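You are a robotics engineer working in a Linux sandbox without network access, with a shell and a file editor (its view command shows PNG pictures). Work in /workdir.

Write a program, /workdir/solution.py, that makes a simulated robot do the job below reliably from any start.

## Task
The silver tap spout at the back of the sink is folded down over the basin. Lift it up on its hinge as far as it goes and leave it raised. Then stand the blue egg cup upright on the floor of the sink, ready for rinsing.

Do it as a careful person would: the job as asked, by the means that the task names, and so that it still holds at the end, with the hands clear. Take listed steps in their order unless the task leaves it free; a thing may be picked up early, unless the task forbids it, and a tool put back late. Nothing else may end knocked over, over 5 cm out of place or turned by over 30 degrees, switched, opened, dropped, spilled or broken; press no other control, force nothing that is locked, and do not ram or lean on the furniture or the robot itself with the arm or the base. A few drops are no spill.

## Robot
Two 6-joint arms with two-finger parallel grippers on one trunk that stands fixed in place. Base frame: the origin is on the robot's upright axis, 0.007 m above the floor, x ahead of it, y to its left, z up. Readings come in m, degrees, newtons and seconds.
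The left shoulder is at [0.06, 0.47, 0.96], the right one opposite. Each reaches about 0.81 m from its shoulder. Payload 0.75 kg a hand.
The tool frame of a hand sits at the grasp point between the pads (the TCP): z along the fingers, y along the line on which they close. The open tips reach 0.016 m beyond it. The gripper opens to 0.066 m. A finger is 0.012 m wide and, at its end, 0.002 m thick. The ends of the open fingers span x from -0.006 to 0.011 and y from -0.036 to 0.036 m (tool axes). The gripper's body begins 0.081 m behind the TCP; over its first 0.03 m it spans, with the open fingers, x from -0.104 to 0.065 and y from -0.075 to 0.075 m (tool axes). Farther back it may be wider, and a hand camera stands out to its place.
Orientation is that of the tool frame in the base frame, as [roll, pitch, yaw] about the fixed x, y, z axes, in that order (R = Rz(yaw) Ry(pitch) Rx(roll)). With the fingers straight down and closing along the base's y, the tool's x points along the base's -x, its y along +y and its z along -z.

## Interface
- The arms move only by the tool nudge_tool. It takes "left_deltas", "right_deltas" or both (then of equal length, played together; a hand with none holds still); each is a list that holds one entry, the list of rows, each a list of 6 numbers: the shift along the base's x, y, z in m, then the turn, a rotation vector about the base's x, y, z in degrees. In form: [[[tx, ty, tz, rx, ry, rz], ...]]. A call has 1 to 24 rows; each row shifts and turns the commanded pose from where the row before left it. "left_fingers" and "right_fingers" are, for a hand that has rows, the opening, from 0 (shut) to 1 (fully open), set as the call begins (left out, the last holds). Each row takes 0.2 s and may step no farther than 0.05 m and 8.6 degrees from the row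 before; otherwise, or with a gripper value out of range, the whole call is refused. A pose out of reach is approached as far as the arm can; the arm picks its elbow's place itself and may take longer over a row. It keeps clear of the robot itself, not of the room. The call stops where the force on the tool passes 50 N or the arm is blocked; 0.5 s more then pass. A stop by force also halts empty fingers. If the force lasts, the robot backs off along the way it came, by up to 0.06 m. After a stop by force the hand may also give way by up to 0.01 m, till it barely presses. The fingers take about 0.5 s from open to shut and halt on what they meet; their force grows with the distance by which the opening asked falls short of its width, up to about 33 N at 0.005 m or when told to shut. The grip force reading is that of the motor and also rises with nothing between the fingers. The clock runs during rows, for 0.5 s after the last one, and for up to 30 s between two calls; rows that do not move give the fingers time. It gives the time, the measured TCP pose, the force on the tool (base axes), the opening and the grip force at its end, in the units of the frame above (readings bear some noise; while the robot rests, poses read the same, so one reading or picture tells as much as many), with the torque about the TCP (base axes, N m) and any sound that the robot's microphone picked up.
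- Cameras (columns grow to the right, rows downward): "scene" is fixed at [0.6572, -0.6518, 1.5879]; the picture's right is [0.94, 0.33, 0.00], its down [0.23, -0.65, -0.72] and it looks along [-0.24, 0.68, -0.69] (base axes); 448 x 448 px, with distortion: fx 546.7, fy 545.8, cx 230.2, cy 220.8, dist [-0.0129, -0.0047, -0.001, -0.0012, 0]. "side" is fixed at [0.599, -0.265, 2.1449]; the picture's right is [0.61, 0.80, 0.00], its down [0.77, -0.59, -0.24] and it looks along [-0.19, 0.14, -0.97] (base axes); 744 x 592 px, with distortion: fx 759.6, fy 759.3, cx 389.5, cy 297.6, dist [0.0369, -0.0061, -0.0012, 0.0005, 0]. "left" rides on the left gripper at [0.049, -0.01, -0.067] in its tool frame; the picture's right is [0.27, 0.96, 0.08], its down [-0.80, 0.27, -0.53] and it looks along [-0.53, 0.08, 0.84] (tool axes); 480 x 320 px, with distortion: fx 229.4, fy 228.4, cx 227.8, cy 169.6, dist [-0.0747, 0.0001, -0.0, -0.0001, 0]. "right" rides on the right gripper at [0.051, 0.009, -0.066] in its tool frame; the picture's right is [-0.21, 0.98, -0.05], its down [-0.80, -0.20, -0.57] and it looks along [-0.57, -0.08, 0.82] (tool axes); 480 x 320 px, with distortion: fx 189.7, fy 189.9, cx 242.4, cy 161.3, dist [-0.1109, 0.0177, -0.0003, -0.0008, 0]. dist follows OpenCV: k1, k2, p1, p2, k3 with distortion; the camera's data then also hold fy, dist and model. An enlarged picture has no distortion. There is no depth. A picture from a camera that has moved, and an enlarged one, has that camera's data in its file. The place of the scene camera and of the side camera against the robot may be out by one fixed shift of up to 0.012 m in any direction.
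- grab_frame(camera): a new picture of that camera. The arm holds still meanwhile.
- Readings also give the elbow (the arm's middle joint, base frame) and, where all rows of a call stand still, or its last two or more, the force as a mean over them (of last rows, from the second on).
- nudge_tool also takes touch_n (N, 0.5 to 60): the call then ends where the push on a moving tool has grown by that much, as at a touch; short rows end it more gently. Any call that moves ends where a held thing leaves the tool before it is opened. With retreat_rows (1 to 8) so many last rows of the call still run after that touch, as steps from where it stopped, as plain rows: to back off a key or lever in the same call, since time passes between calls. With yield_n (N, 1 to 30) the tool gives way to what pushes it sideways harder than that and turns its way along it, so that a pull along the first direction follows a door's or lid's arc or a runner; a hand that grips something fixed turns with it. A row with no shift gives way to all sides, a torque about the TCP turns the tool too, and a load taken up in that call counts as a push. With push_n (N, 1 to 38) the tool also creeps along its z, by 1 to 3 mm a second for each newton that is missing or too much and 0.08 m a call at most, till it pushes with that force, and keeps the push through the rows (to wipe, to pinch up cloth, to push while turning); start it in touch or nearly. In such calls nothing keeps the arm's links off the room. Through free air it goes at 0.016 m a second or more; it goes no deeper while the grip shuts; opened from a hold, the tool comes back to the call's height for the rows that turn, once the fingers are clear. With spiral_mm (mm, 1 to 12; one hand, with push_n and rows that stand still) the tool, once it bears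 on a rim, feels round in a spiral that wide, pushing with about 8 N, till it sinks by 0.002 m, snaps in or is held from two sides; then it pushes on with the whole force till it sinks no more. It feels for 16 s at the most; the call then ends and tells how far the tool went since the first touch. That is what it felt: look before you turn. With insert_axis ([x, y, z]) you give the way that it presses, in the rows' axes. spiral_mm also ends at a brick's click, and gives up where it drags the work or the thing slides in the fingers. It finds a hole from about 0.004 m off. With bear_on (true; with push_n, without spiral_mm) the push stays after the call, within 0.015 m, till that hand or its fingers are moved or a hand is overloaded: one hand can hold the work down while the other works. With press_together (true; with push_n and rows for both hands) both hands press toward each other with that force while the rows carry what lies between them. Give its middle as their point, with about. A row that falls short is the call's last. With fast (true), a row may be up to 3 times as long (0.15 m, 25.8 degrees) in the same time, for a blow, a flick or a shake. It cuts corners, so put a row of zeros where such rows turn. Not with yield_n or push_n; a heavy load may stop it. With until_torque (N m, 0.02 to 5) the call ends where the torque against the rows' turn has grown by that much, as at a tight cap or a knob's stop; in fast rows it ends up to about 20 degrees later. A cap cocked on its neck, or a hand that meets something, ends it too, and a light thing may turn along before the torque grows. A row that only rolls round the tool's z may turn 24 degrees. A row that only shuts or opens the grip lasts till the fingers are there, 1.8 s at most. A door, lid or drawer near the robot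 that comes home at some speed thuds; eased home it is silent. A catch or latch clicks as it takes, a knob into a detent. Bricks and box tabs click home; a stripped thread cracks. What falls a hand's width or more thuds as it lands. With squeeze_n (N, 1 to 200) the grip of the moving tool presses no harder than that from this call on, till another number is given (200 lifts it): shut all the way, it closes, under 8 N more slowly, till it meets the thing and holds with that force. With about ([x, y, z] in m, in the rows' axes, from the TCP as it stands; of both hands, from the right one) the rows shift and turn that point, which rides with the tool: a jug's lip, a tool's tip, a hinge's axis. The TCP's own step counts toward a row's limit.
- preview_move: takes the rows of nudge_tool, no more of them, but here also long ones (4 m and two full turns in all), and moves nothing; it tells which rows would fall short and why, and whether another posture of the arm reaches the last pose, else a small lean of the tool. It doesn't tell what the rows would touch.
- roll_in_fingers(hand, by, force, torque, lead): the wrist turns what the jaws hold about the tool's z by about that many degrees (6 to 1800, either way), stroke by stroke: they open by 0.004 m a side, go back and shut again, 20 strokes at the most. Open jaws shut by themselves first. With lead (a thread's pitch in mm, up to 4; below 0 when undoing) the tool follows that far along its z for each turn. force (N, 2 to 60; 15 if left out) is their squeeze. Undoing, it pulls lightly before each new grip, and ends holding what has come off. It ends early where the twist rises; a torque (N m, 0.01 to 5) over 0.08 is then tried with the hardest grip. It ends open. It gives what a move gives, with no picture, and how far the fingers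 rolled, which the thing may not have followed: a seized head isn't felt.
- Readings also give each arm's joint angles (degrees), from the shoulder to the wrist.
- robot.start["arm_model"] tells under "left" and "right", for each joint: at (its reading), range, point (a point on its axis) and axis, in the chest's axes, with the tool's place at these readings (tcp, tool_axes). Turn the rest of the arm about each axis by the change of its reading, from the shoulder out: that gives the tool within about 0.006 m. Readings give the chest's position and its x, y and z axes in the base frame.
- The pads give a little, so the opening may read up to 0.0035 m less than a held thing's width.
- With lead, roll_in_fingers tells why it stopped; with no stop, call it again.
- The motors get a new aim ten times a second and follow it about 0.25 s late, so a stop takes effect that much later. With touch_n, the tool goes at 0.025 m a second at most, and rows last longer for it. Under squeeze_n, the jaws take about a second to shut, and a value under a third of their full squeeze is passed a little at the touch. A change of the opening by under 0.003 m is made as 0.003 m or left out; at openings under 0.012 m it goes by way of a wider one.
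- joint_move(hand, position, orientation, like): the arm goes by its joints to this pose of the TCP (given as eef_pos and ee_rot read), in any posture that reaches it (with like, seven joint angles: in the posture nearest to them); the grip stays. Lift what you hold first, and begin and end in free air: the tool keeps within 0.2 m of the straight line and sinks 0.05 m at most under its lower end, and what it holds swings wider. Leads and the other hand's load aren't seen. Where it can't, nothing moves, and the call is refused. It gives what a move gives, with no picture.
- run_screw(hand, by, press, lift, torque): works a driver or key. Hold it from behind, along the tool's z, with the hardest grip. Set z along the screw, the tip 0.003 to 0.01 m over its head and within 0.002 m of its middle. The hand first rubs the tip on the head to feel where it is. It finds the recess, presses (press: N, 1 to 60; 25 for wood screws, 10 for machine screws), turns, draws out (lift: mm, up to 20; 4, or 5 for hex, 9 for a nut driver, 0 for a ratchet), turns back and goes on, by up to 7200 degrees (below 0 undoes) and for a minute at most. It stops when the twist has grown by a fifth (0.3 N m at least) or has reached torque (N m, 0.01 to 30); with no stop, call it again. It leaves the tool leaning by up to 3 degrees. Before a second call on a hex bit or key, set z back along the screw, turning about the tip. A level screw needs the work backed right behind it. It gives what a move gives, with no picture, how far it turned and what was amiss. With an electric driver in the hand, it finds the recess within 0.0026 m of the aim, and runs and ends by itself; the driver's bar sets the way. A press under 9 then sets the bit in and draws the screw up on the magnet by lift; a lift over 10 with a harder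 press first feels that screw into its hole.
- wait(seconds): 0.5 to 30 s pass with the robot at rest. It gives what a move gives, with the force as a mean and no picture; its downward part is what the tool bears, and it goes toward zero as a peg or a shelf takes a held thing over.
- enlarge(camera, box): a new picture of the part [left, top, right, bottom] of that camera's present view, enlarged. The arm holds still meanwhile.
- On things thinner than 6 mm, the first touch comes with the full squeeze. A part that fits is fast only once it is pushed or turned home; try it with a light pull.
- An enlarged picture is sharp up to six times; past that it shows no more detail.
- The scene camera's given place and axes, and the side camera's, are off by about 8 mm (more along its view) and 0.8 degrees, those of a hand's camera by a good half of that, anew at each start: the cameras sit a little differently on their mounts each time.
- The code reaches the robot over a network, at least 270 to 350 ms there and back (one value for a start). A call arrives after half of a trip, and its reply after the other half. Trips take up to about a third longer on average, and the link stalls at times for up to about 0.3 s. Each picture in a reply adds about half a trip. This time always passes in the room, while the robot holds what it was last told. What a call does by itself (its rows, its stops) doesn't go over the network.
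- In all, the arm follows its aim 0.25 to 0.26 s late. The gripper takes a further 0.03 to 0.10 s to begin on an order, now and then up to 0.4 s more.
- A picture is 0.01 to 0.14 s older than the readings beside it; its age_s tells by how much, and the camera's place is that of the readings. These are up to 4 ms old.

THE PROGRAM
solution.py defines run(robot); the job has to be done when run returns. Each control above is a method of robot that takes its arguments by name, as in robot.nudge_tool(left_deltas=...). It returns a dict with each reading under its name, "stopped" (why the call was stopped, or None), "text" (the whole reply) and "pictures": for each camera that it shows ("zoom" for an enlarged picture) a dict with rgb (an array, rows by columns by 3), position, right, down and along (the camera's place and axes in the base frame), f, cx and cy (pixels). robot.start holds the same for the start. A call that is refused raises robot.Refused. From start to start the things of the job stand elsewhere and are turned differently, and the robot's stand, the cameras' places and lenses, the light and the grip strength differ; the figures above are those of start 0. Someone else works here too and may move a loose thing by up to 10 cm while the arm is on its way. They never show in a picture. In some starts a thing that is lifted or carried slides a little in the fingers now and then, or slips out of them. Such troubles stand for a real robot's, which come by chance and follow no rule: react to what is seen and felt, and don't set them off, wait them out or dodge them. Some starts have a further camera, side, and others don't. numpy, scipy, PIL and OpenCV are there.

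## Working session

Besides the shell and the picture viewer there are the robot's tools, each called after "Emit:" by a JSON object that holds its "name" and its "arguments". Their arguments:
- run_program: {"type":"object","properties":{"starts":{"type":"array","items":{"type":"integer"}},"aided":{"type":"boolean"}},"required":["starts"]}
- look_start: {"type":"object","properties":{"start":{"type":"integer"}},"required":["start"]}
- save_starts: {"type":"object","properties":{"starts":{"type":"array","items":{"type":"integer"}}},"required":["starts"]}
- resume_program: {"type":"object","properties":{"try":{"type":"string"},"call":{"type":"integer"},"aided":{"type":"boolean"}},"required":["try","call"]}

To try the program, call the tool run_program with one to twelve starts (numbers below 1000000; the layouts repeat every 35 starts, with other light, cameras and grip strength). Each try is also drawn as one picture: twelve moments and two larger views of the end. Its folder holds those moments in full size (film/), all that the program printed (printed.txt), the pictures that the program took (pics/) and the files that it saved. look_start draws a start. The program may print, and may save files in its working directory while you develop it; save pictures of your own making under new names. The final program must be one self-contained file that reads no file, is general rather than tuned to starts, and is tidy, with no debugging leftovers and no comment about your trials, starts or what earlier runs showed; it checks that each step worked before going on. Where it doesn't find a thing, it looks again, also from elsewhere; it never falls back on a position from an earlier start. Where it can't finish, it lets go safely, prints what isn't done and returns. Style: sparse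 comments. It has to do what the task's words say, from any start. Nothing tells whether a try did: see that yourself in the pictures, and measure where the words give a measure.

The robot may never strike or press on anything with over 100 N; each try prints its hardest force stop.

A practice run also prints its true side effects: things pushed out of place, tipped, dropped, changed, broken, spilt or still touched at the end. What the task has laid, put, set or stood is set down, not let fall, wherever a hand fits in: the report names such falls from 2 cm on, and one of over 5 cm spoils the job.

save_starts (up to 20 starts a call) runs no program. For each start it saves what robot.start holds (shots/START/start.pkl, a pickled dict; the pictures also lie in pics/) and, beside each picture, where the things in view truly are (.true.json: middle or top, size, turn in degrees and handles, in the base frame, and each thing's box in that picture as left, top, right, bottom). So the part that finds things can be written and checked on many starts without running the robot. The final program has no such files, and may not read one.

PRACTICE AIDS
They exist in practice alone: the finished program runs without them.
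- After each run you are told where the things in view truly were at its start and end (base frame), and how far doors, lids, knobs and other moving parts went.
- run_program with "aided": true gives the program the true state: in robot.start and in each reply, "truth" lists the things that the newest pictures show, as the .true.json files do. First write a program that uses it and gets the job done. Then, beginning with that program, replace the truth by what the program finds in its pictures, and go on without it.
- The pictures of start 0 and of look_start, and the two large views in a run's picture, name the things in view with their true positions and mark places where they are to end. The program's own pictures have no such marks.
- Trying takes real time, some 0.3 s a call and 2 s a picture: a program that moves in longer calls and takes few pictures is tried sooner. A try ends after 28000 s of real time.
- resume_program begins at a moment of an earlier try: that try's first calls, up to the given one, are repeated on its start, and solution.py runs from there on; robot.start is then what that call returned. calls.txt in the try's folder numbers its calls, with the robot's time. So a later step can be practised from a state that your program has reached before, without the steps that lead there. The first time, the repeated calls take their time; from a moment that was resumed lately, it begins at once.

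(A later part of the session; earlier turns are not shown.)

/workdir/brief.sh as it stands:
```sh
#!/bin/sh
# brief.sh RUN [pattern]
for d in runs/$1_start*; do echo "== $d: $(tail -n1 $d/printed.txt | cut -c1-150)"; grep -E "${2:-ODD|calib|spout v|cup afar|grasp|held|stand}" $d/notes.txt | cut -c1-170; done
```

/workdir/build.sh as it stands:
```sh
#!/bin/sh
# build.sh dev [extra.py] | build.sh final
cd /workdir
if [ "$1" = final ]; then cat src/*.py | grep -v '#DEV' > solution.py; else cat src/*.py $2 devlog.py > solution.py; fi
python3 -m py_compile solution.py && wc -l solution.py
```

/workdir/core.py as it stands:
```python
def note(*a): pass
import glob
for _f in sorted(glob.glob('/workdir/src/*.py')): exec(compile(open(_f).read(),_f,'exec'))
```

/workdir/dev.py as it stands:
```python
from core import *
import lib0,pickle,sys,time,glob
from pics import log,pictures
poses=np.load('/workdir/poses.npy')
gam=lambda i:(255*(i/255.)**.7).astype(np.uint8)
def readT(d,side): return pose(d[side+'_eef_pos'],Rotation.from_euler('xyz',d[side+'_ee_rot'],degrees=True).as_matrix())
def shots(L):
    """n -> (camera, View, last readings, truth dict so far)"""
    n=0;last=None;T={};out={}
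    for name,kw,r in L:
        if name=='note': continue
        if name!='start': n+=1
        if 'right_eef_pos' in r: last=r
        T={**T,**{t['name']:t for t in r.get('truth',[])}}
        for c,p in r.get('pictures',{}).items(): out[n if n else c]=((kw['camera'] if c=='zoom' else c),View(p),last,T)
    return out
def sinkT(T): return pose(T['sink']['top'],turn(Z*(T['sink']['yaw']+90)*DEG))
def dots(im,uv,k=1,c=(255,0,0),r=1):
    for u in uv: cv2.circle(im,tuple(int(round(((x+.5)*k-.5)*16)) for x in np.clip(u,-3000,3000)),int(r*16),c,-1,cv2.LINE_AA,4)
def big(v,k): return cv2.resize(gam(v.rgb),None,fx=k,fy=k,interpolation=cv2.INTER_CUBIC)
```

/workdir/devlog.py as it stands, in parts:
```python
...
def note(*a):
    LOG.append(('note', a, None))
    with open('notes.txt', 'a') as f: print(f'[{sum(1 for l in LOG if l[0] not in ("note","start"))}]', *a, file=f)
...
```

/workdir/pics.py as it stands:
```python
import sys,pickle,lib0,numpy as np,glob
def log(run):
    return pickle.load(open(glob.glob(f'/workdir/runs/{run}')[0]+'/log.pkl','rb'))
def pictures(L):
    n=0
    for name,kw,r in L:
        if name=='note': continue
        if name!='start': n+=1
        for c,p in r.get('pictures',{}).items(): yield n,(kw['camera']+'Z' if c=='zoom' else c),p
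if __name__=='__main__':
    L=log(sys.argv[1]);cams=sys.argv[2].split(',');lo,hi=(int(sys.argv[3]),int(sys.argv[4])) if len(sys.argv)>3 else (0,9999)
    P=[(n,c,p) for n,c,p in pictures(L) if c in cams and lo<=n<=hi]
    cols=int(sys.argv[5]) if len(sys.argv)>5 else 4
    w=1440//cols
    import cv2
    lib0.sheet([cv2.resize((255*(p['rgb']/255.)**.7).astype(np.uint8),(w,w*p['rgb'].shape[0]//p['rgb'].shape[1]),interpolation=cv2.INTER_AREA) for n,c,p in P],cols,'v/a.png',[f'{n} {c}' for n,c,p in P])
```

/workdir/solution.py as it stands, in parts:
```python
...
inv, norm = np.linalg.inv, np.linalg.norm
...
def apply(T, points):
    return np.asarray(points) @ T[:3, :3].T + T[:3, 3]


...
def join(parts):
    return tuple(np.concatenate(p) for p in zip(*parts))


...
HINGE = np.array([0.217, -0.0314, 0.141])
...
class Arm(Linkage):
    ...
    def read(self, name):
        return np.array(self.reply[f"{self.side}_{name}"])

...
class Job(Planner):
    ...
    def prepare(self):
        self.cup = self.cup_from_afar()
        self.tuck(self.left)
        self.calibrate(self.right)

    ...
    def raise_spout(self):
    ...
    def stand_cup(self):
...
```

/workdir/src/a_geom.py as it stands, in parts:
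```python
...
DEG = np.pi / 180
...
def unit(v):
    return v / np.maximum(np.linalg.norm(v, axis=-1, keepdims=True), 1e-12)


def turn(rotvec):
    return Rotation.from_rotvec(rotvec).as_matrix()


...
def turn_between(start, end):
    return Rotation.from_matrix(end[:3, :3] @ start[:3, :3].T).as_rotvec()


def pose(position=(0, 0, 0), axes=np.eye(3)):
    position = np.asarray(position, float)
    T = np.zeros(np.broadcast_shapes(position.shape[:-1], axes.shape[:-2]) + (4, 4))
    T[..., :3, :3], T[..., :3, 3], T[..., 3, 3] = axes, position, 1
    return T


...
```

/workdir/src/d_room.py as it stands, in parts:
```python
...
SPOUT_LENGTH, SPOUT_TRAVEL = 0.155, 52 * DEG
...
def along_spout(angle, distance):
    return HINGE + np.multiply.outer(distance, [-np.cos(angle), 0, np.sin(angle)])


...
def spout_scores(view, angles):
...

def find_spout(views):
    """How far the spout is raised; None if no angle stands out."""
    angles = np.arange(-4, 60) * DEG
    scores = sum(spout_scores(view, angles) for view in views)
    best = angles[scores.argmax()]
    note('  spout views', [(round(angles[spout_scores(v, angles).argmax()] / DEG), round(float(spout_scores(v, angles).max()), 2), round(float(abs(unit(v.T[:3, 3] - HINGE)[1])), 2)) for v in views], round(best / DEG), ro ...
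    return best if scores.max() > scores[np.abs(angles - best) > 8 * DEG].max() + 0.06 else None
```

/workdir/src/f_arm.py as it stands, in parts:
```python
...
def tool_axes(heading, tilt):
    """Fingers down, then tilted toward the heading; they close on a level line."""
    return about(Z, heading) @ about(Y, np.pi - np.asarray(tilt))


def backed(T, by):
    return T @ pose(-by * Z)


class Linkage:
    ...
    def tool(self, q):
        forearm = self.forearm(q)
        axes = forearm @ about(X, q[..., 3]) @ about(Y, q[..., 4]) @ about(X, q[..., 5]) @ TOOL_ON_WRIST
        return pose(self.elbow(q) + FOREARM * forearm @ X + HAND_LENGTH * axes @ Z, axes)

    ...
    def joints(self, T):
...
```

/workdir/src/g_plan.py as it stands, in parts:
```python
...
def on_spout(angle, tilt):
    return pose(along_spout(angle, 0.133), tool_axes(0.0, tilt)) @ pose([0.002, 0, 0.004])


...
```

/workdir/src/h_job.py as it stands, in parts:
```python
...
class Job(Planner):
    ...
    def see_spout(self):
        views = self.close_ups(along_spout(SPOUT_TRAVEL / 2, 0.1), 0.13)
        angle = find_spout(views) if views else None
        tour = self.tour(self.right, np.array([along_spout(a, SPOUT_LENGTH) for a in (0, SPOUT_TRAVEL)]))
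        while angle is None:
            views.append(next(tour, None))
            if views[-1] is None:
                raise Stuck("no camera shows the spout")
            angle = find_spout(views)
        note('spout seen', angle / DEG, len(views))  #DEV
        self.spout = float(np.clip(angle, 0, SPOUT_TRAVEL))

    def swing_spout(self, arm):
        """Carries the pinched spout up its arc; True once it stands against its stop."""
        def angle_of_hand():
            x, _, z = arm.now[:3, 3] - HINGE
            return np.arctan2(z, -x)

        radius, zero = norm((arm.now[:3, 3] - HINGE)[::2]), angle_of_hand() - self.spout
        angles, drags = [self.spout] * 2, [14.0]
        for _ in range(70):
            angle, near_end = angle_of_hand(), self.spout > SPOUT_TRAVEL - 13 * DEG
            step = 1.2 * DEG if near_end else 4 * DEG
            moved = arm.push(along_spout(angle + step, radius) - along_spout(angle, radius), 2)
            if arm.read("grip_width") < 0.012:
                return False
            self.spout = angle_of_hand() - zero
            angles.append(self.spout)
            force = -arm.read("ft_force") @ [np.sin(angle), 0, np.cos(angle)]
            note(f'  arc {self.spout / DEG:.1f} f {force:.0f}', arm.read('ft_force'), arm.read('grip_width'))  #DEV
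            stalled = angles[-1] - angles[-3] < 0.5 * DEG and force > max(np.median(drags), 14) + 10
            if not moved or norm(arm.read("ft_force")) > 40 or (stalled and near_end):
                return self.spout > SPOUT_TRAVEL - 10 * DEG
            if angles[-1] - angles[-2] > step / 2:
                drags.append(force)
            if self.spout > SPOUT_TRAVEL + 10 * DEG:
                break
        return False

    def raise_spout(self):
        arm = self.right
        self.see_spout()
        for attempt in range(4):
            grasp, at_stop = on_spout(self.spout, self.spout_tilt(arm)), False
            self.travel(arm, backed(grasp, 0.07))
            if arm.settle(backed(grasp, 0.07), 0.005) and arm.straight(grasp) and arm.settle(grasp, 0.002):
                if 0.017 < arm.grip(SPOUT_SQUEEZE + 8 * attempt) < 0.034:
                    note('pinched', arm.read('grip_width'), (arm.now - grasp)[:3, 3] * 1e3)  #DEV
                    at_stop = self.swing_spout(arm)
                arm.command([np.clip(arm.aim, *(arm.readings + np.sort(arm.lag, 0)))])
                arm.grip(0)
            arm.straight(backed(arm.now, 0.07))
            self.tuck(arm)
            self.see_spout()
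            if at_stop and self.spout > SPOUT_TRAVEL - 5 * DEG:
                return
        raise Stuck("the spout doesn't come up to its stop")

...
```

```bash
cd /workdir && cat > arcs.py <<'E'
from dev import *
np.set_printoptions(precision=1,suppress=True,linewidth=200)
L=log(sys.argv[1]);lo,hi=int(sys.argv[2]),int(sys.argv[3]);n=0
C=readT(L[0][2],'right')
K=Linkage(np.add(L[0][2]["chest position"], L[0][2]["arm_model"]['right']["point"][1]))
for name,kw,r in L:
    if name in('note','start'): continue
    n+=1
    if 'right_deltas' in kw:
        for s in np.array(kw['right_deltas'][0]): C=pose(C[:3,3]+s[:3],turn(s[3:]*DEG)@C[:3,:3])
        T=readT(r,'right')
        if r['stopped']: C=T
        if lo<=n<=hi: print(n,'q',K.joints(T)/DEG,'lag',(K.joints(C)-K.joints(T))/DEG,'d',(C-T)[:3,3]*1e3,'F',np.array(r['right_ft_force']),'M',r['right_torque'],r['right_grip_width'],r['right_grasp_force'])
E
python3 arcs.py 009_start7 19 31; echo; python3 arcs.py 009_start11 23 40;echo;  python3 arcs.py 009_start1 30 43
```

```text
19 q [ 35.3  37.4  84.2 -77.3  31.1  94.5] lag [-0.1  0.3 -1.4  1.1  0.6 -1.7] d [4.4 0.2 4.3] F [-14.3 -10.4   3. ] M [0.14, -0.03, 0.06] 0.0238 15.8
20 q [ 35.3  37.4  83.8 -75.5  31.4  92.5] lag [-0.1 -0.6 -1.3  1.2  0.5 -2. ] d [ 4.7  0.3 13.3] F [-6.7 -5.3 -3.1] M [0.14, -0.13, -0.04] 0.0238 15.1
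21 q [ 35.2  37.4  83.4 -73.6  31.4  90.3] lag [-0.1 -1.4 -1.4  1.3  0.9 -2.1] d [ 5.   0.5 22.3] F [ 3.2 -0.9 -9. ] M [0.15, -0.11, -0.12] 0.0238 15.5
22 q [ 35.2  37.4  83.  -72.1  31.8  88.8] lag [-0.1 -2.2 -1.4  1.6  1.  -2.7] d [ 5.3  0.7 31.1] F [  8.5   6.1 -12.2] M [-0.19, -0.08, -0.89] 0.0238 19.1
23 q [ 35.2  37.4  82.4 -69.5  32.1  86. ] lag [-0.  -3.  -1.3  0.9  1.  -2.2] d [ 5.6  0.8 40. ] F [  6.4   3.9 -14.4] M [0.12, -0.2, -0.26] 0.0238 19.0
24 q [ 35.1  37.1  82.1 -67.7  32.2  84.3] lag [ 0.  -3.4 -1.6  0.9  1.4 -2.7] d [ 6.   0.9 46.7] F [ 11.2   5.1 -17.1] M [0.4, 0.05, -0.12] 0.0235 18.8
25 q [ 35.1  37.1  81.6 -65.8  32.7  82.3] lag [ 0.  -4.1 -1.8  0.9  1.5 -3. ] d [ 6.5  1.  54.6] F [ 15.1   8.2 -21.5] M [0.42, 0.03, -0.19] 0.0235 19.3
26 q [ 35.1  37.1  81.  -63.8  33.3  80.1] lag [-0.  -4.7 -1.9  0.7  1.5 -3. ] d [ 7.1  1.2 62.5] F [ 14.5  10.6 -23.6] M [0.42, -0.02, -0.15] 0.0235 18.3
27 q [ 35.1  37.1  80.2 -61.7  34.2  77.7] lag [-0.1 -5.3 -1.9  0.4  1.2 -2.8] d [ 7.6  1.1 69.8] F [ 10.1   8.  -25.4] M [0.39, 0.06, -0.1] 0.0235 18.8
28 q [ 35.1  37.1  79.4 -59.7  34.9  75.6] lag [-0.1 -5.8 -2.2  0.2  1.1 -2.8] d [ 8.3  1.1 77.2] F [ 13.7   9.4 -26.8] M [0.4, 0.06, -0.13] 0.0235 18.6
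29 q [ 35.1  37.1  78.5 -57.6  35.9  73.2] lag [-0.2 -6.2 -2.3 -0.2  0.9 -2.6] d [ 8.9  1.2 83.6] F [  8.1   8.9 -28. ] M [0.39, -0.01, -0.14] 0.0235 18.7
30 q [ 35.1  37.1  77.5 -55.6  37.1  71. ] lag [0. 0. 0. 0. 0. 0.] d [0. 0. 0.] F [-4.3 -3.5 -0.3] M [0.0, -0.16, -0.09] 0.0235 18.5
31 q [ 35.1  37.1  77.5 -55.5  37.   71.1] lag [ 0.   0.  -0.2 -0.1  0.1 -0.1] d [0.8 0.4 1.5] F [-8.5 -7.1 -1.4] M [0.19, -0.07, 0.04] 0.0235 17.7

23 q [  39.4   49.8   74.  -106.2   40.2  125.8] lag [ 0.1  0.5 -1.7  1.9  0.5 -1.7] d [3.4 0.8 3.9] F [-13.3 -10.    4.8] M [-0.03, 0.02, 0.25] 0.0246 17.4
24 q [  39.5   49.8   73.7 -105.4   40.2  124.8] lag [ 0.  -0.6 -1.5  2.2  0.2 -2.1] d [ 3.5  0.8 13. ] F [ 8.4  7.6 -3.1] M [0.08, -0.13, -0.36] 0.0246 17.2
25 q [  39.4   49.7   73.8 -104.9   40.   123.8] lag [ 0.  -1.4 -1.5  2.8  0.3 -2.6] d [ 3.8  0.9 21.9] F [13.6  9.9 -7.9] M [-0.03, -0.32, -0.31] 0.0246 16.5
26 q [  39.4   49.4   73.8 -103.7   39.4  122.2] lag [ 0.1 -2.  -1.6  2.8  0.7 -2.4] d [ 4.2  0.9 30.4] F [ 11.4   6.7 -10.8] M [-0.03, -0.26, -0.31] 0.0245 16.8
27 q [  39.4   48.8   73.7 -102.3   39.   120.5] lag [ 0.1 -2.3 -1.7  2.7  0.8 -2.4] d [ 4.6  0.9 35. ] F [ 10.9   7.5 -12.1] M [-0.04, -0.17, -0.39] 0.0245 16.9
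28 q [  39.4   48.2   73.4 -100.6   38.9  118.3] lag [ 0.  -2.6 -1.6  2.3  0.7 -2. ] d [ 4.8  0.8 38.5] F [  6.4   4.8 -12.3] M [-0.04, -0.2, -0.18] 0.0246 17.1
29 q [ 39.4  47.6  72.9 -98.6  38.8 116. ] lag [-0.  -2.8 -1.6  1.6  0.7 -1.5] d [ 5.1  0.7 41.2] F [  2.1   2.9 -13. ] M [-0.13, -0.2, -0.18] 0.0245 16.7
30 q [ 39.4  47.2  72.3 -96.7  38.7 114.1] lag [-0.1 -2.9 -1.6  1.3  0.6 -1.6] d [ 5.6  0.2 44.1] F [  0.4   2.4 -13.6] M [-0.07, -0.1, -0.33] 0.0245 16.6
31 q [ 39.3  46.6  71.9 -95.4  38.4 112.6] lag [-0.2 -2.9 -2.1  1.6  0.6 -2.2] d [ 6.3  0.2 46.1] F [  2.6   3.5 -14.4] M [-0.07, -0.07, -0.43] 0.0244 16.8
32 q [ 39.2  46.1  70.9 -93.3  38.2 110.1] lag [-0.2 -2.8 -2.1  1.2  0.6 -2. ] d [ 6.2 -0.1 46.8] F [  0.3   2.5 -14. ] M [-0.09, -0.02, -0.47] 0.0242 16.3
33 q [ 39.   45.8  69.6 -91.5  38.1 107.5] lag [-0.2 -2.7 -2.   1.2  0.5 -1.9] d [ 5.4 -0.2 45. ] F [  0.5   1.7 -12.3] M [-0.12, -0.07, -0.38] 0.0239 15.4
34 q [ 38.8  45.5  68.1 -89.2  37.9 104.5] lag [-0.1 -2.6 -2.1  0.9  0.5 -1.4] d [ 4.9  0.1 44.4] F [ -2.9  -0.3 -11.3] M [-0.17, -0.09, -0.43] 0.0237 16.4
35 q [ 38.4  45.6  66.  -86.8  37.6 101.1] lag [-0.1 -2.5 -1.9  0.6  0.6 -0.8] d [ 3.7 -0.  43. ] F [ -2.5  -0.2 -12.1] M [-0.19, -0.02, -0.33] 0.0234 16.1
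36 q [ 38.   45.6  64.  -84.6  37.2  98.3] lag [ 0.  -2.2 -2.   0.7  0.9 -1. ] d [ 2.9 -0.2 40.3] F [ 6.1  5.  -8.8] M [-0.17, 0.49, -0.74] 0.0223 15.3
37 q [ 37.7  45.7  62.4 -82.2  36.8  95.7] lag [ 0.  -1.7 -2.9  0.6  1.2 -1.5] d [ 4.6 -0.3 41.9] F [-17.4 -12.5 -11.7] M [-0.39, 0.34, -0.69] 0.0224 15.9
38 q [ 37.7  45.8  60.9 -80.5  37.4  93.9] lag [0. 0. 0. 0. 0. 0.] d [0. 0. 0.] F [-9.4 -5.1 -1.8] M [-0.01, 0.02, 0.06] 0.0011 2.5
39 q [ 37.7  45.8  60.9 -80.5  37.3  93.7] lag [0. 0. 0. 0. 0. 0.] d [0. 0. 0.] F [5.1 4.9 0.5] M [0.05, 0.04, 0.18] 0.0 22.7
40 q [ 37.8  45.9  60.8 -80.4  37.5  93.6] lag [-0.  -0.1  0.1 -0.  -0.1  0.1] d [0.  0.  0.2] F [6.5 5.9 1.3] M [0.08, 0.1, 0.02] 0.0659 0.0

30 q [ 31.2  38.9  74.9 -66.5  27.8  81.9] lag [-0.1 -3.1 -1.6  0.7  1.1 -2.2] d [ 4.9 -1.4 46.1] F [ -1.7  -0.6 -13.6] M [0.26, 0.06, 0.05] 0.0229 16.1
31 q [ 31.1  38.7  73.6 -63.9  28.4  78.8] lag [-0.1 -3.  -1.9  0.9  1.1 -2.3] d [ 5.1 -1.6 46.5] F [ -3.    0.2 -12.4] M [0.24, 0.03, 0.03] 0.0229 15.7
32 q [ 30.9  38.7  71.7 -61.   29.   75.3] lag [-0.1 -2.9 -1.8  0.7  1.1 -2.1] d [ 4.2 -1.6 45.3] F [ -3.7   0.  -12.1] M [0.21, 0.01, 0.0] 0.0229 15.8
33 q [ 30.6  38.7  70.  -58.1  29.5  71.9] lag [-0.  -2.6 -2.2  0.6  1.4 -1.9] d [ 4.3 -1.6 45.1] F [ -3.7  -1.8 -12.9] M [0.11, 0.18, -0.02] 0.0229 16.1
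34 q [ 30.3  38.8  67.7 -54.8  30.3  67.8] lag [-0.  -2.2 -2.4  0.   1.5 -1.2] d [ 4.5 -1.8 42.9] F [-10.8  -8.7 -15.9] M [-0.16, 0.22, -0.22] 0.023 16.7
35 q [ 30.2  39.4  65.4 -52.   31.5  65.4] lag [-0.1 -2.  -2.7  0.   1.3 -2.1] d [ 5.4 -2.  43.7] F [-18.4 -12.4 -14.6] M [-0.03, 0.39, -0.29] 0.023 16.5
36 q [ 29.9  40.1  62.6 -48.7  32.8  62.3] lag [-0.2 -1.8 -3.  -0.6  1.  -2.2] d [ 6.3 -2.3 44.4] F [-23.2 -12.5 -15.8] M [0.11, 0.45, -0.31] 0.023 17.8
37 q [ 29.8  40.5  61.3 -47.7  33.4  61.2] lag [-0.2 -1.9 -2.7 -0.7  0.9 -2.1] d [ 5.6 -2.4 43.9] F [-23.5 -15.2 -15.8] M [0.11, 0.47, -0.34] 0.0232 16.5
38 q [ 29.7  40.8  60.4 -47.1  33.7  60.4] lag [-0.2 -1.9 -2.8 -0.6  0.9 -2.3] d [ 5.3 -2.3 43.5] F [-27.2 -14.9 -15.7] M [0.06, 0.5, -0.39] 0.0232 17.6
39 q [ 29.6  41.1  59.4 -46.1  34.1  59.2] lag [-0.2 -1.8 -2.8 -0.8  0.9 -2.1] d [ 5.4 -2.5 43.7] F [-28.7 -15.5 -14.6] M [0.11, 0.46, -0.4] 0.0234 18.1
40 q [ 29.6  41.5  58.5 -45.5  34.7  58.4] lag [-0.2 -1.8 -3.  -0.7  0.8 -2.3] d [ 6.  -2.5 44.4] F [-28.8 -15.1 -16.3] M [0.07, 0.46, -0.41] 0.0234 17.8
41 q [ 29.5  41.8  57.5 -44.6  35.   57.3] lag [-0.2 -1.7 -3.2 -0.7  0.9 -2.2] d [ 5.9 -2.5 44.2] F [-30.3 -16.2 -15.2] M [0.08, 0.5, -0.46] 0.0236 18.1
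42 q [ 29.6  42.3  56.5 -44.2  36.   56.1] lag [0. 0. 0. 0. 0. 0.] d [0. 0. 0.] F [14.8 12.4  6.1] M [-0.28, 0.6, -0.57] 0.0232 17.0
43 q [ 29.6  42.3  56.5 -44.3  36.1  56.2] lag [-0.  -0.  -0.2  0.1 -0.1 -0.1] d [0.6 0.3 1.5] F [-9.5 -4.1 -1. ] M [-0.2, -0.05, -0.4] 0.0232 17.4
```

```bash
cd /workdir && cat > stiff.py <<'E'
from dev import *
np.set_printoptions(precision=2,suppress=True,linewidth=200)
for run in sys.argv[1:]:
    L=log(run);n=0
    C=readT(L[0][2],'right')
    K=Linkage(np.add(L[0][2]["chest position"], L[0][2]["arm_model"]['right']["point"][1]))
    A=[];B=[];N=[]
    for name,kw,r in L:
        if name in('note','start'): continue
        n+=1
        if 'right_deltas' in kw:
            for s in np.array(kw['right_deltas'][0]): C=pose(C[:3,3]+s[:3],turn(s[3:]*DEG)@C[:3,:3])
            T=readT(r,'right')
            if r['stopped']: C=T; continue
            q=K.joints(T)
            J=np.column_stack([np.r_[(K.tool(q+1e-5*e)-K.tool(q))[:3,3],turn_between(K.tool(q),K.tool(q+1e-5*e))]/1e-5 for e in np.eye(6)])
            A.append(K.joints(C)-q);B.append(-J.T@np.r_[r['right_ft_force'],r['right_torque']]);N.append(n)
    A=np.array(A);B=np.array(B)
    print(run,[(np.polyfit(A[:,j],B[:,j],1).round(1).tolist(),round(float(np.corrcoef(A[:,j],B[:,j])[0,1]),2)) for j in range(6)])
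    if run.endswith('7'):
        for n,a,b in zip(N,A,B):
            if 19<=n<=29 and n%2 or 44<n<56: print(n,a/DEG,b)
E
python3 stiff.py 009_start7 009_start1 009_start26; python3 - <<'E'
import sys; sys.path.insert(0,'/workdir')
from dev import *
L=[l for l in log('009_start7') if l[0] not in('note','start')]
print(L[29][2]['text'][-900:])
E
```

```text
009_start7 [([-16.4, 0.5], -0.07), ([154.5, -0.5], 0.88), ([137.1, -2.7], 0.56), ([2.6, -0.7], 0.05), ([14.4, -0.9], 0.09), ([4.3, -0.0], 0.7)]
19 [-0.12  0.33 -1.38  1.15  0.56 -1.72] [ 1.86  0.83 -3.43 -0.72 -1.89 -0.09]
21 [-0.06 -1.36 -1.37  1.26  0.89 -2.07] [ 1.51 -5.25 -2.77 -0.7  -0.09 -0.19]
23 [-0.03 -2.99 -1.31  0.93  1.04 -2.17] [-0.18 -8.19 -3.37 -0.97  0.71 -0.26]
25 [ 0.02 -4.07 -1.75  0.89  1.47 -2.97] [ -0.28 -12.04  -3.65  -1.37   1.79  -0.45]
27 [-0.07 -5.28 -1.94  0.37  1.21 -2.8 ] [ -1.63 -14.77  -6.35  -2.05   1.54  -0.36]
29 [-0.17 -6.23 -2.29 -0.18  0.88 -2.62] [ -2.65 -16.43  -7.65  -2.5    1.41  -0.39]
45 [-0.12 -0.06 -0.57  0.1   0.61 -0.67] [ 1.11 -2.46 -3.94 -0.85 -1.21 -0.12]
46 [-0.16 -0.76 -0.74  0.1   0.68 -0.9 ] [ 1.24 -5.13 -4.89 -1.1  -0.98 -0.15]
47 [-0.17 -1.41 -0.76 -0.4   0.64 -0.73] [ 0.13 -6.8  -6.27 -1.54 -0.8  -0.14]
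48 [-0.24 -2.02 -0.87 -0.61  0.5  -0.94] [-0.28 -8.72 -6.81 -1.77 -0.48 -0.21]
49 [-0.32 -2.59 -0.92 -0.93  0.26 -0.95] [-0.66 -9.59 -7.44 -1.97 -0.59 -0.23]
50 [-0.38 -3.07 -0.93 -1.15 -0.02 -0.93] [ -0.74 -10.68  -9.74  -2.4   -1.6   -0.18]
51 [-0.46 -3.41 -1.22 -1.19 -0.18 -1.06] [ -1.15 -10.84  -9.1   -2.38  -1.29  -0.25]
52 [-0.36 -3.16 -0.85 -1.24 -0.35 -0.7 ] [-1.34 -9.14 -8.8  -2.3  -1.84 -0.22]
53 [-0.31 -3.02 -0.68 -1.17 -0.52 -0.67] [-0.69 -8.   -8.01 -1.99 -2.1  -0.19]
54 [-0.17 -2.88 -0.42 -0.98 -0.47 -0.46] [ 0.41 -8.48 -8.17 -1.81 -2.41 -0.13]
55 [ 0.06 -2.53 -0.51 -1.1   0.02  0.1 ] [  2.87 -10.67 -10.02  -1.76  -3.52   0.01]
009_start1 [([-58.9, 0.5], -0.28), ([118.2, -1.9], 0.8), ([108.1, -1.1], 0.66), ([-12.9, -0.5], -0.35), ([-47.8, -1.0], -0.32), ([4.7, -0.0], 0.85)]
009_start26 [([82.3, 0.1], 0.61), ([167.9, 0.5], 0.91), ([300.1, 3.6], 0.91), ([-4.9, -0.2], -0.34), ([15.1, -0.0], 0.06), ([1.1, -0.0], 0.39)]
ock: 53.9
left_eef_pos: [0.1846, 0.4692, 1.1349]
left_ee_rot: [-179.2, 1.6, 178.8]
left_ft_force: [-0.1, 1.2, -2.8]
left_torque: [-0.07, -0.18, -0.07]
left_grip_width: 0.066
left_grasp_force: 0.1
left_joint angles: [-1.2, -42.5, 0.0, 110.4, 1.0, 110.6, -2.1]
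left_elbow: [-0.0991, 0.467, 1.2211]
right_eef_pos: [0.6225, -0.1961, 0.9097]
right_ee_rot: [-171.6, 49.5, -174.4]
right_ft_force: [-4.3, -3.5, -0.3]
right_torque: [0.0, -0.16, -0.09]
right_grip_width: 0.0235
right_grasp_force: 18.5
right_joint angles: [35.1, 37.1, 0.0, 77.5, -55.4, 37.1, 70.7]
right_elbow: [0.247, -0.3391, 1.1631]
right joints allow a turn about the tool's z of: [100.0, -240.0]
chest position: [-0.0001, 0.0001, 0.96]
chest axes: [[1.0, 0.0, 0.0], [0.0, 1.0, 0.0], [0.0, 0.0, 1.0]]
stops so far: 1
stopped in row 2 (right hand): the arm was blocked (hand on something outside); the commanded pose is now the measured one
```

```bash
cd /workdir && cat > replay.py <<'E'
from dev import *
class End(Exception): pass
class Replay:
    """plays back a logged run to the solution.py saved with it"""
    class Refused(Exception): pass
    def __init__(s,L,stop): s.start=L[0][2]; s.calls=[l for l in L if l[0] not in('note','start')]; s.n=0; s.stop=stop
    def __getattr__(s,name):
        def f(**kw):
            if s.n>=min(s.stop,len(s.calls)): raise End
            assert s.calls[s.n][0]==name,(s.n,name,s.calls[s.n][0])
            s.n+=1; return s.calls[s.n-1][2]
        return f
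def job_at(run,stop):
    L=log(run); src=open(f'/workdir/runs/{run}/solution.py').read().split('# ---- development only')[0]
    G={'note':lambda *a:None}; exec(src,G)
    r=Replay(L,stop); job=G['Job'](r)
    try: job.prepare(); job.raise_spout(); job.stand_cup()
    except End: pass
    return job,r
E
cat > arc2.py <<'E'
from replay import *
for run in sys.argv[1:]:
    lines=open(f'runs/{run}/notes.txt').read().split('\n')
    ns=[int(l[1:l.index(']')]) for l in lines if ' arc ' in l or 'pinched' in l]
    job,r=job_at(run,ns[0]); arm=job.right; out=[]
    for n in ns[::2]:
        arm.reply=r.calls[n-1][2]; T=arm.now; tip=apply(T,[0.002,0,0.014])-HINGE
        out.append(f"{np.arctan2(tip[2],-tip[0])/DEG:.0f}/{norm(tip[::2])*1e3:.0f}/{arm.read('grip_width')*1e3:.1f}/{np.arctan2(T[0,2],-T[2,2])/DEG:.0f}")
    print(run,' '.join(out))
E
python3 arc2.py 009_start11 009_start7 009_start1 009_start26 009_start2 009_start8 009_start5
```

```text
009_start11 -4/116/24.6/75 -4/116/24.6/74 -2/116/24.5/73 4/116/24.5/73 10/116/24.4/72 20/115/23.9/72 30/114/23.4/72 39/116/22.4/72 54/118/26.2/75 55/118/26.2/74
009_start7 -6/119/23.8/56 -6/120/23.8/55 -6/120/23.8/53 -4/120/23.5/52 -3/120/23.5/51 -1/120/23.5/50 -0/120/22.8/55 0/120/22.8/54 1/120/22.8/52 4/119/22.8/51 12/117/22.8/51 25/115/22.8/52 36/116/22.8/52 42/116/22.3/52 44/116/22.3/52
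009_start1 -6/119/23.0/62 -6/119/23.0/61 -4/120/23.0/60 1/119/23.0/59 8/118/22.9/59 18/117/22.9/59 27/117/22.9/59 36/118/23.0/59 42/118/23.2/59 45/118/23.4/59 47/118/23.6/59
009_start26 -6/120/23.8/55 -2/120/23.8/54 5/119/23.8/53 13/117/23.8/53 23/116/23.8/54 32/115/24.1/54 38/115/23.8/54 41/116/23.8/54 44/117/24.1/54 46/117/24.1/54 48/117/24.1/53
009_start2 -7/125/23.8/40 -6/126/23.5/39 -4/126/23.4/38 2/126/23.8/37 7/125/23.9/36 16/123/24.0/36 27/122/24.1/37 36/125/24.2/38 39/126/24.2/38 41/126/24.2/37 43/126/24.2/37 46/126/24.2/37 47/125/24.2/37
009_start8 -3/115/25.8/75 -2/116/25.8/75 4/116/25.8/74 11/115/25.6/74 22/114/25.3/74 32/114/25.1/74 41/114/24.9/74 43/114/24.9/74 46/114/24.9/74 47/113/24.7/73
009_start5 -4/118/23.8/73 -4/119/23.8/72 -3/119/23.8/71 3/119/23.8/70 9/118/23.8/69 17/118/23.8/69 28/118/23.2/69 36/119/23.4/68 43/120/22.4/68 45/121/22.6/68 47/121/22.6/68
```

```bash
cd /workdir && python3 - <<'E'
def sub(p,a,b):
    s=open(p).read(); assert s.count(a)==1,(p,a,s.count(a)); open(p,'w').write(s.replace(a,b))
sub('src/g_plan.py',"return pose(along_spout(angle, 0.133), tool_axes(0.0, tilt)) @ pose([0.002, 0, 0.004])","return backed(pose(along_spout(angle, 0.133), tool_axes(0.0, tilt)), -0.004)")
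s=open('src/d_room.py').read()
s=s[:s.index('def find_spout')]+'''def find_spout(views):
    """How far the spout is raised; None if no angle stands out. Views from its side count most."""
    angles = np.arange(-4, 58) * DEG
    weights = [abs(unit(view.T[:3, 3] - HINGE)[1]) for view in views]
    scores = sum((weight * spout_scores(view, angles) for view, weight in zip(views, weights)), 0 * angles)
    best = angles[scores.argmax()]
    note('  spout views', [(round(angles[spout_scores(v, angles).argmax()] / DEG), round(float(spout_scores(v, angles).max()), 2), round(float(abs(unit(v.T[:3, 3] - HINGE)[1])), 2)) for v in views], round(best / DEG), round(scores.max() - scores[np.abs(angles - best) > 8 * DEG].max(), 3))  #DEV
    return best if scores.max() > scores[np.abs(angles - best) > 8 * DEG].max() + 0.04 else None
'''
open('src/d_room.py','w').write(s)
p='src/h_job.py'
sub(p,"step = 1.2 * DEG if near_end else 4 * DEG","step = DEG if near_end else 4 * DEG")
sub(p,"""        self.spout = float(np.clip(angle, 0, SPOUT_TRAVEL))
""","""        self.spout = float(np.clip(angle, 0, SPOUT_TRAVEL))
        return self.spout > SPOUT_TRAVEL - 4.5 * DEG
""")
sub(p,"""            self.see_spout()
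            if at_stop and self.spout > SPOUT_TRAVEL - 5 * DEG:
""","""            if self.see_spout() and at_stop:
""")
sub(p,"""        arm = self.right
        for _ in range(6):
""","""        arm, self.cup = self.right, None
        for _ in range(6):
""")
E
./build.sh dev; grep held runs/008_start3/notes.txt
```

```text
1173 solution.py
[62] held 0.0435 (np.float64(0.96), array([11.9, -0.5,  6.9]), 47, np.float64(0.0))
[65] held 0.0415 (np.float64(0.92), array([ 9.6, -0.3,  0.5]), 42, np.float64(-0.01))
[67] held 0.0415 (np.float64(0.93), array([ 9.6, -0.3,  0.6]), 42, np.float64(-0.01))
[69] held 0.0415 (np.float64(0.93), array([ 8.8, -0.4,  1.8]), 44, np.float64(-0.01))
```

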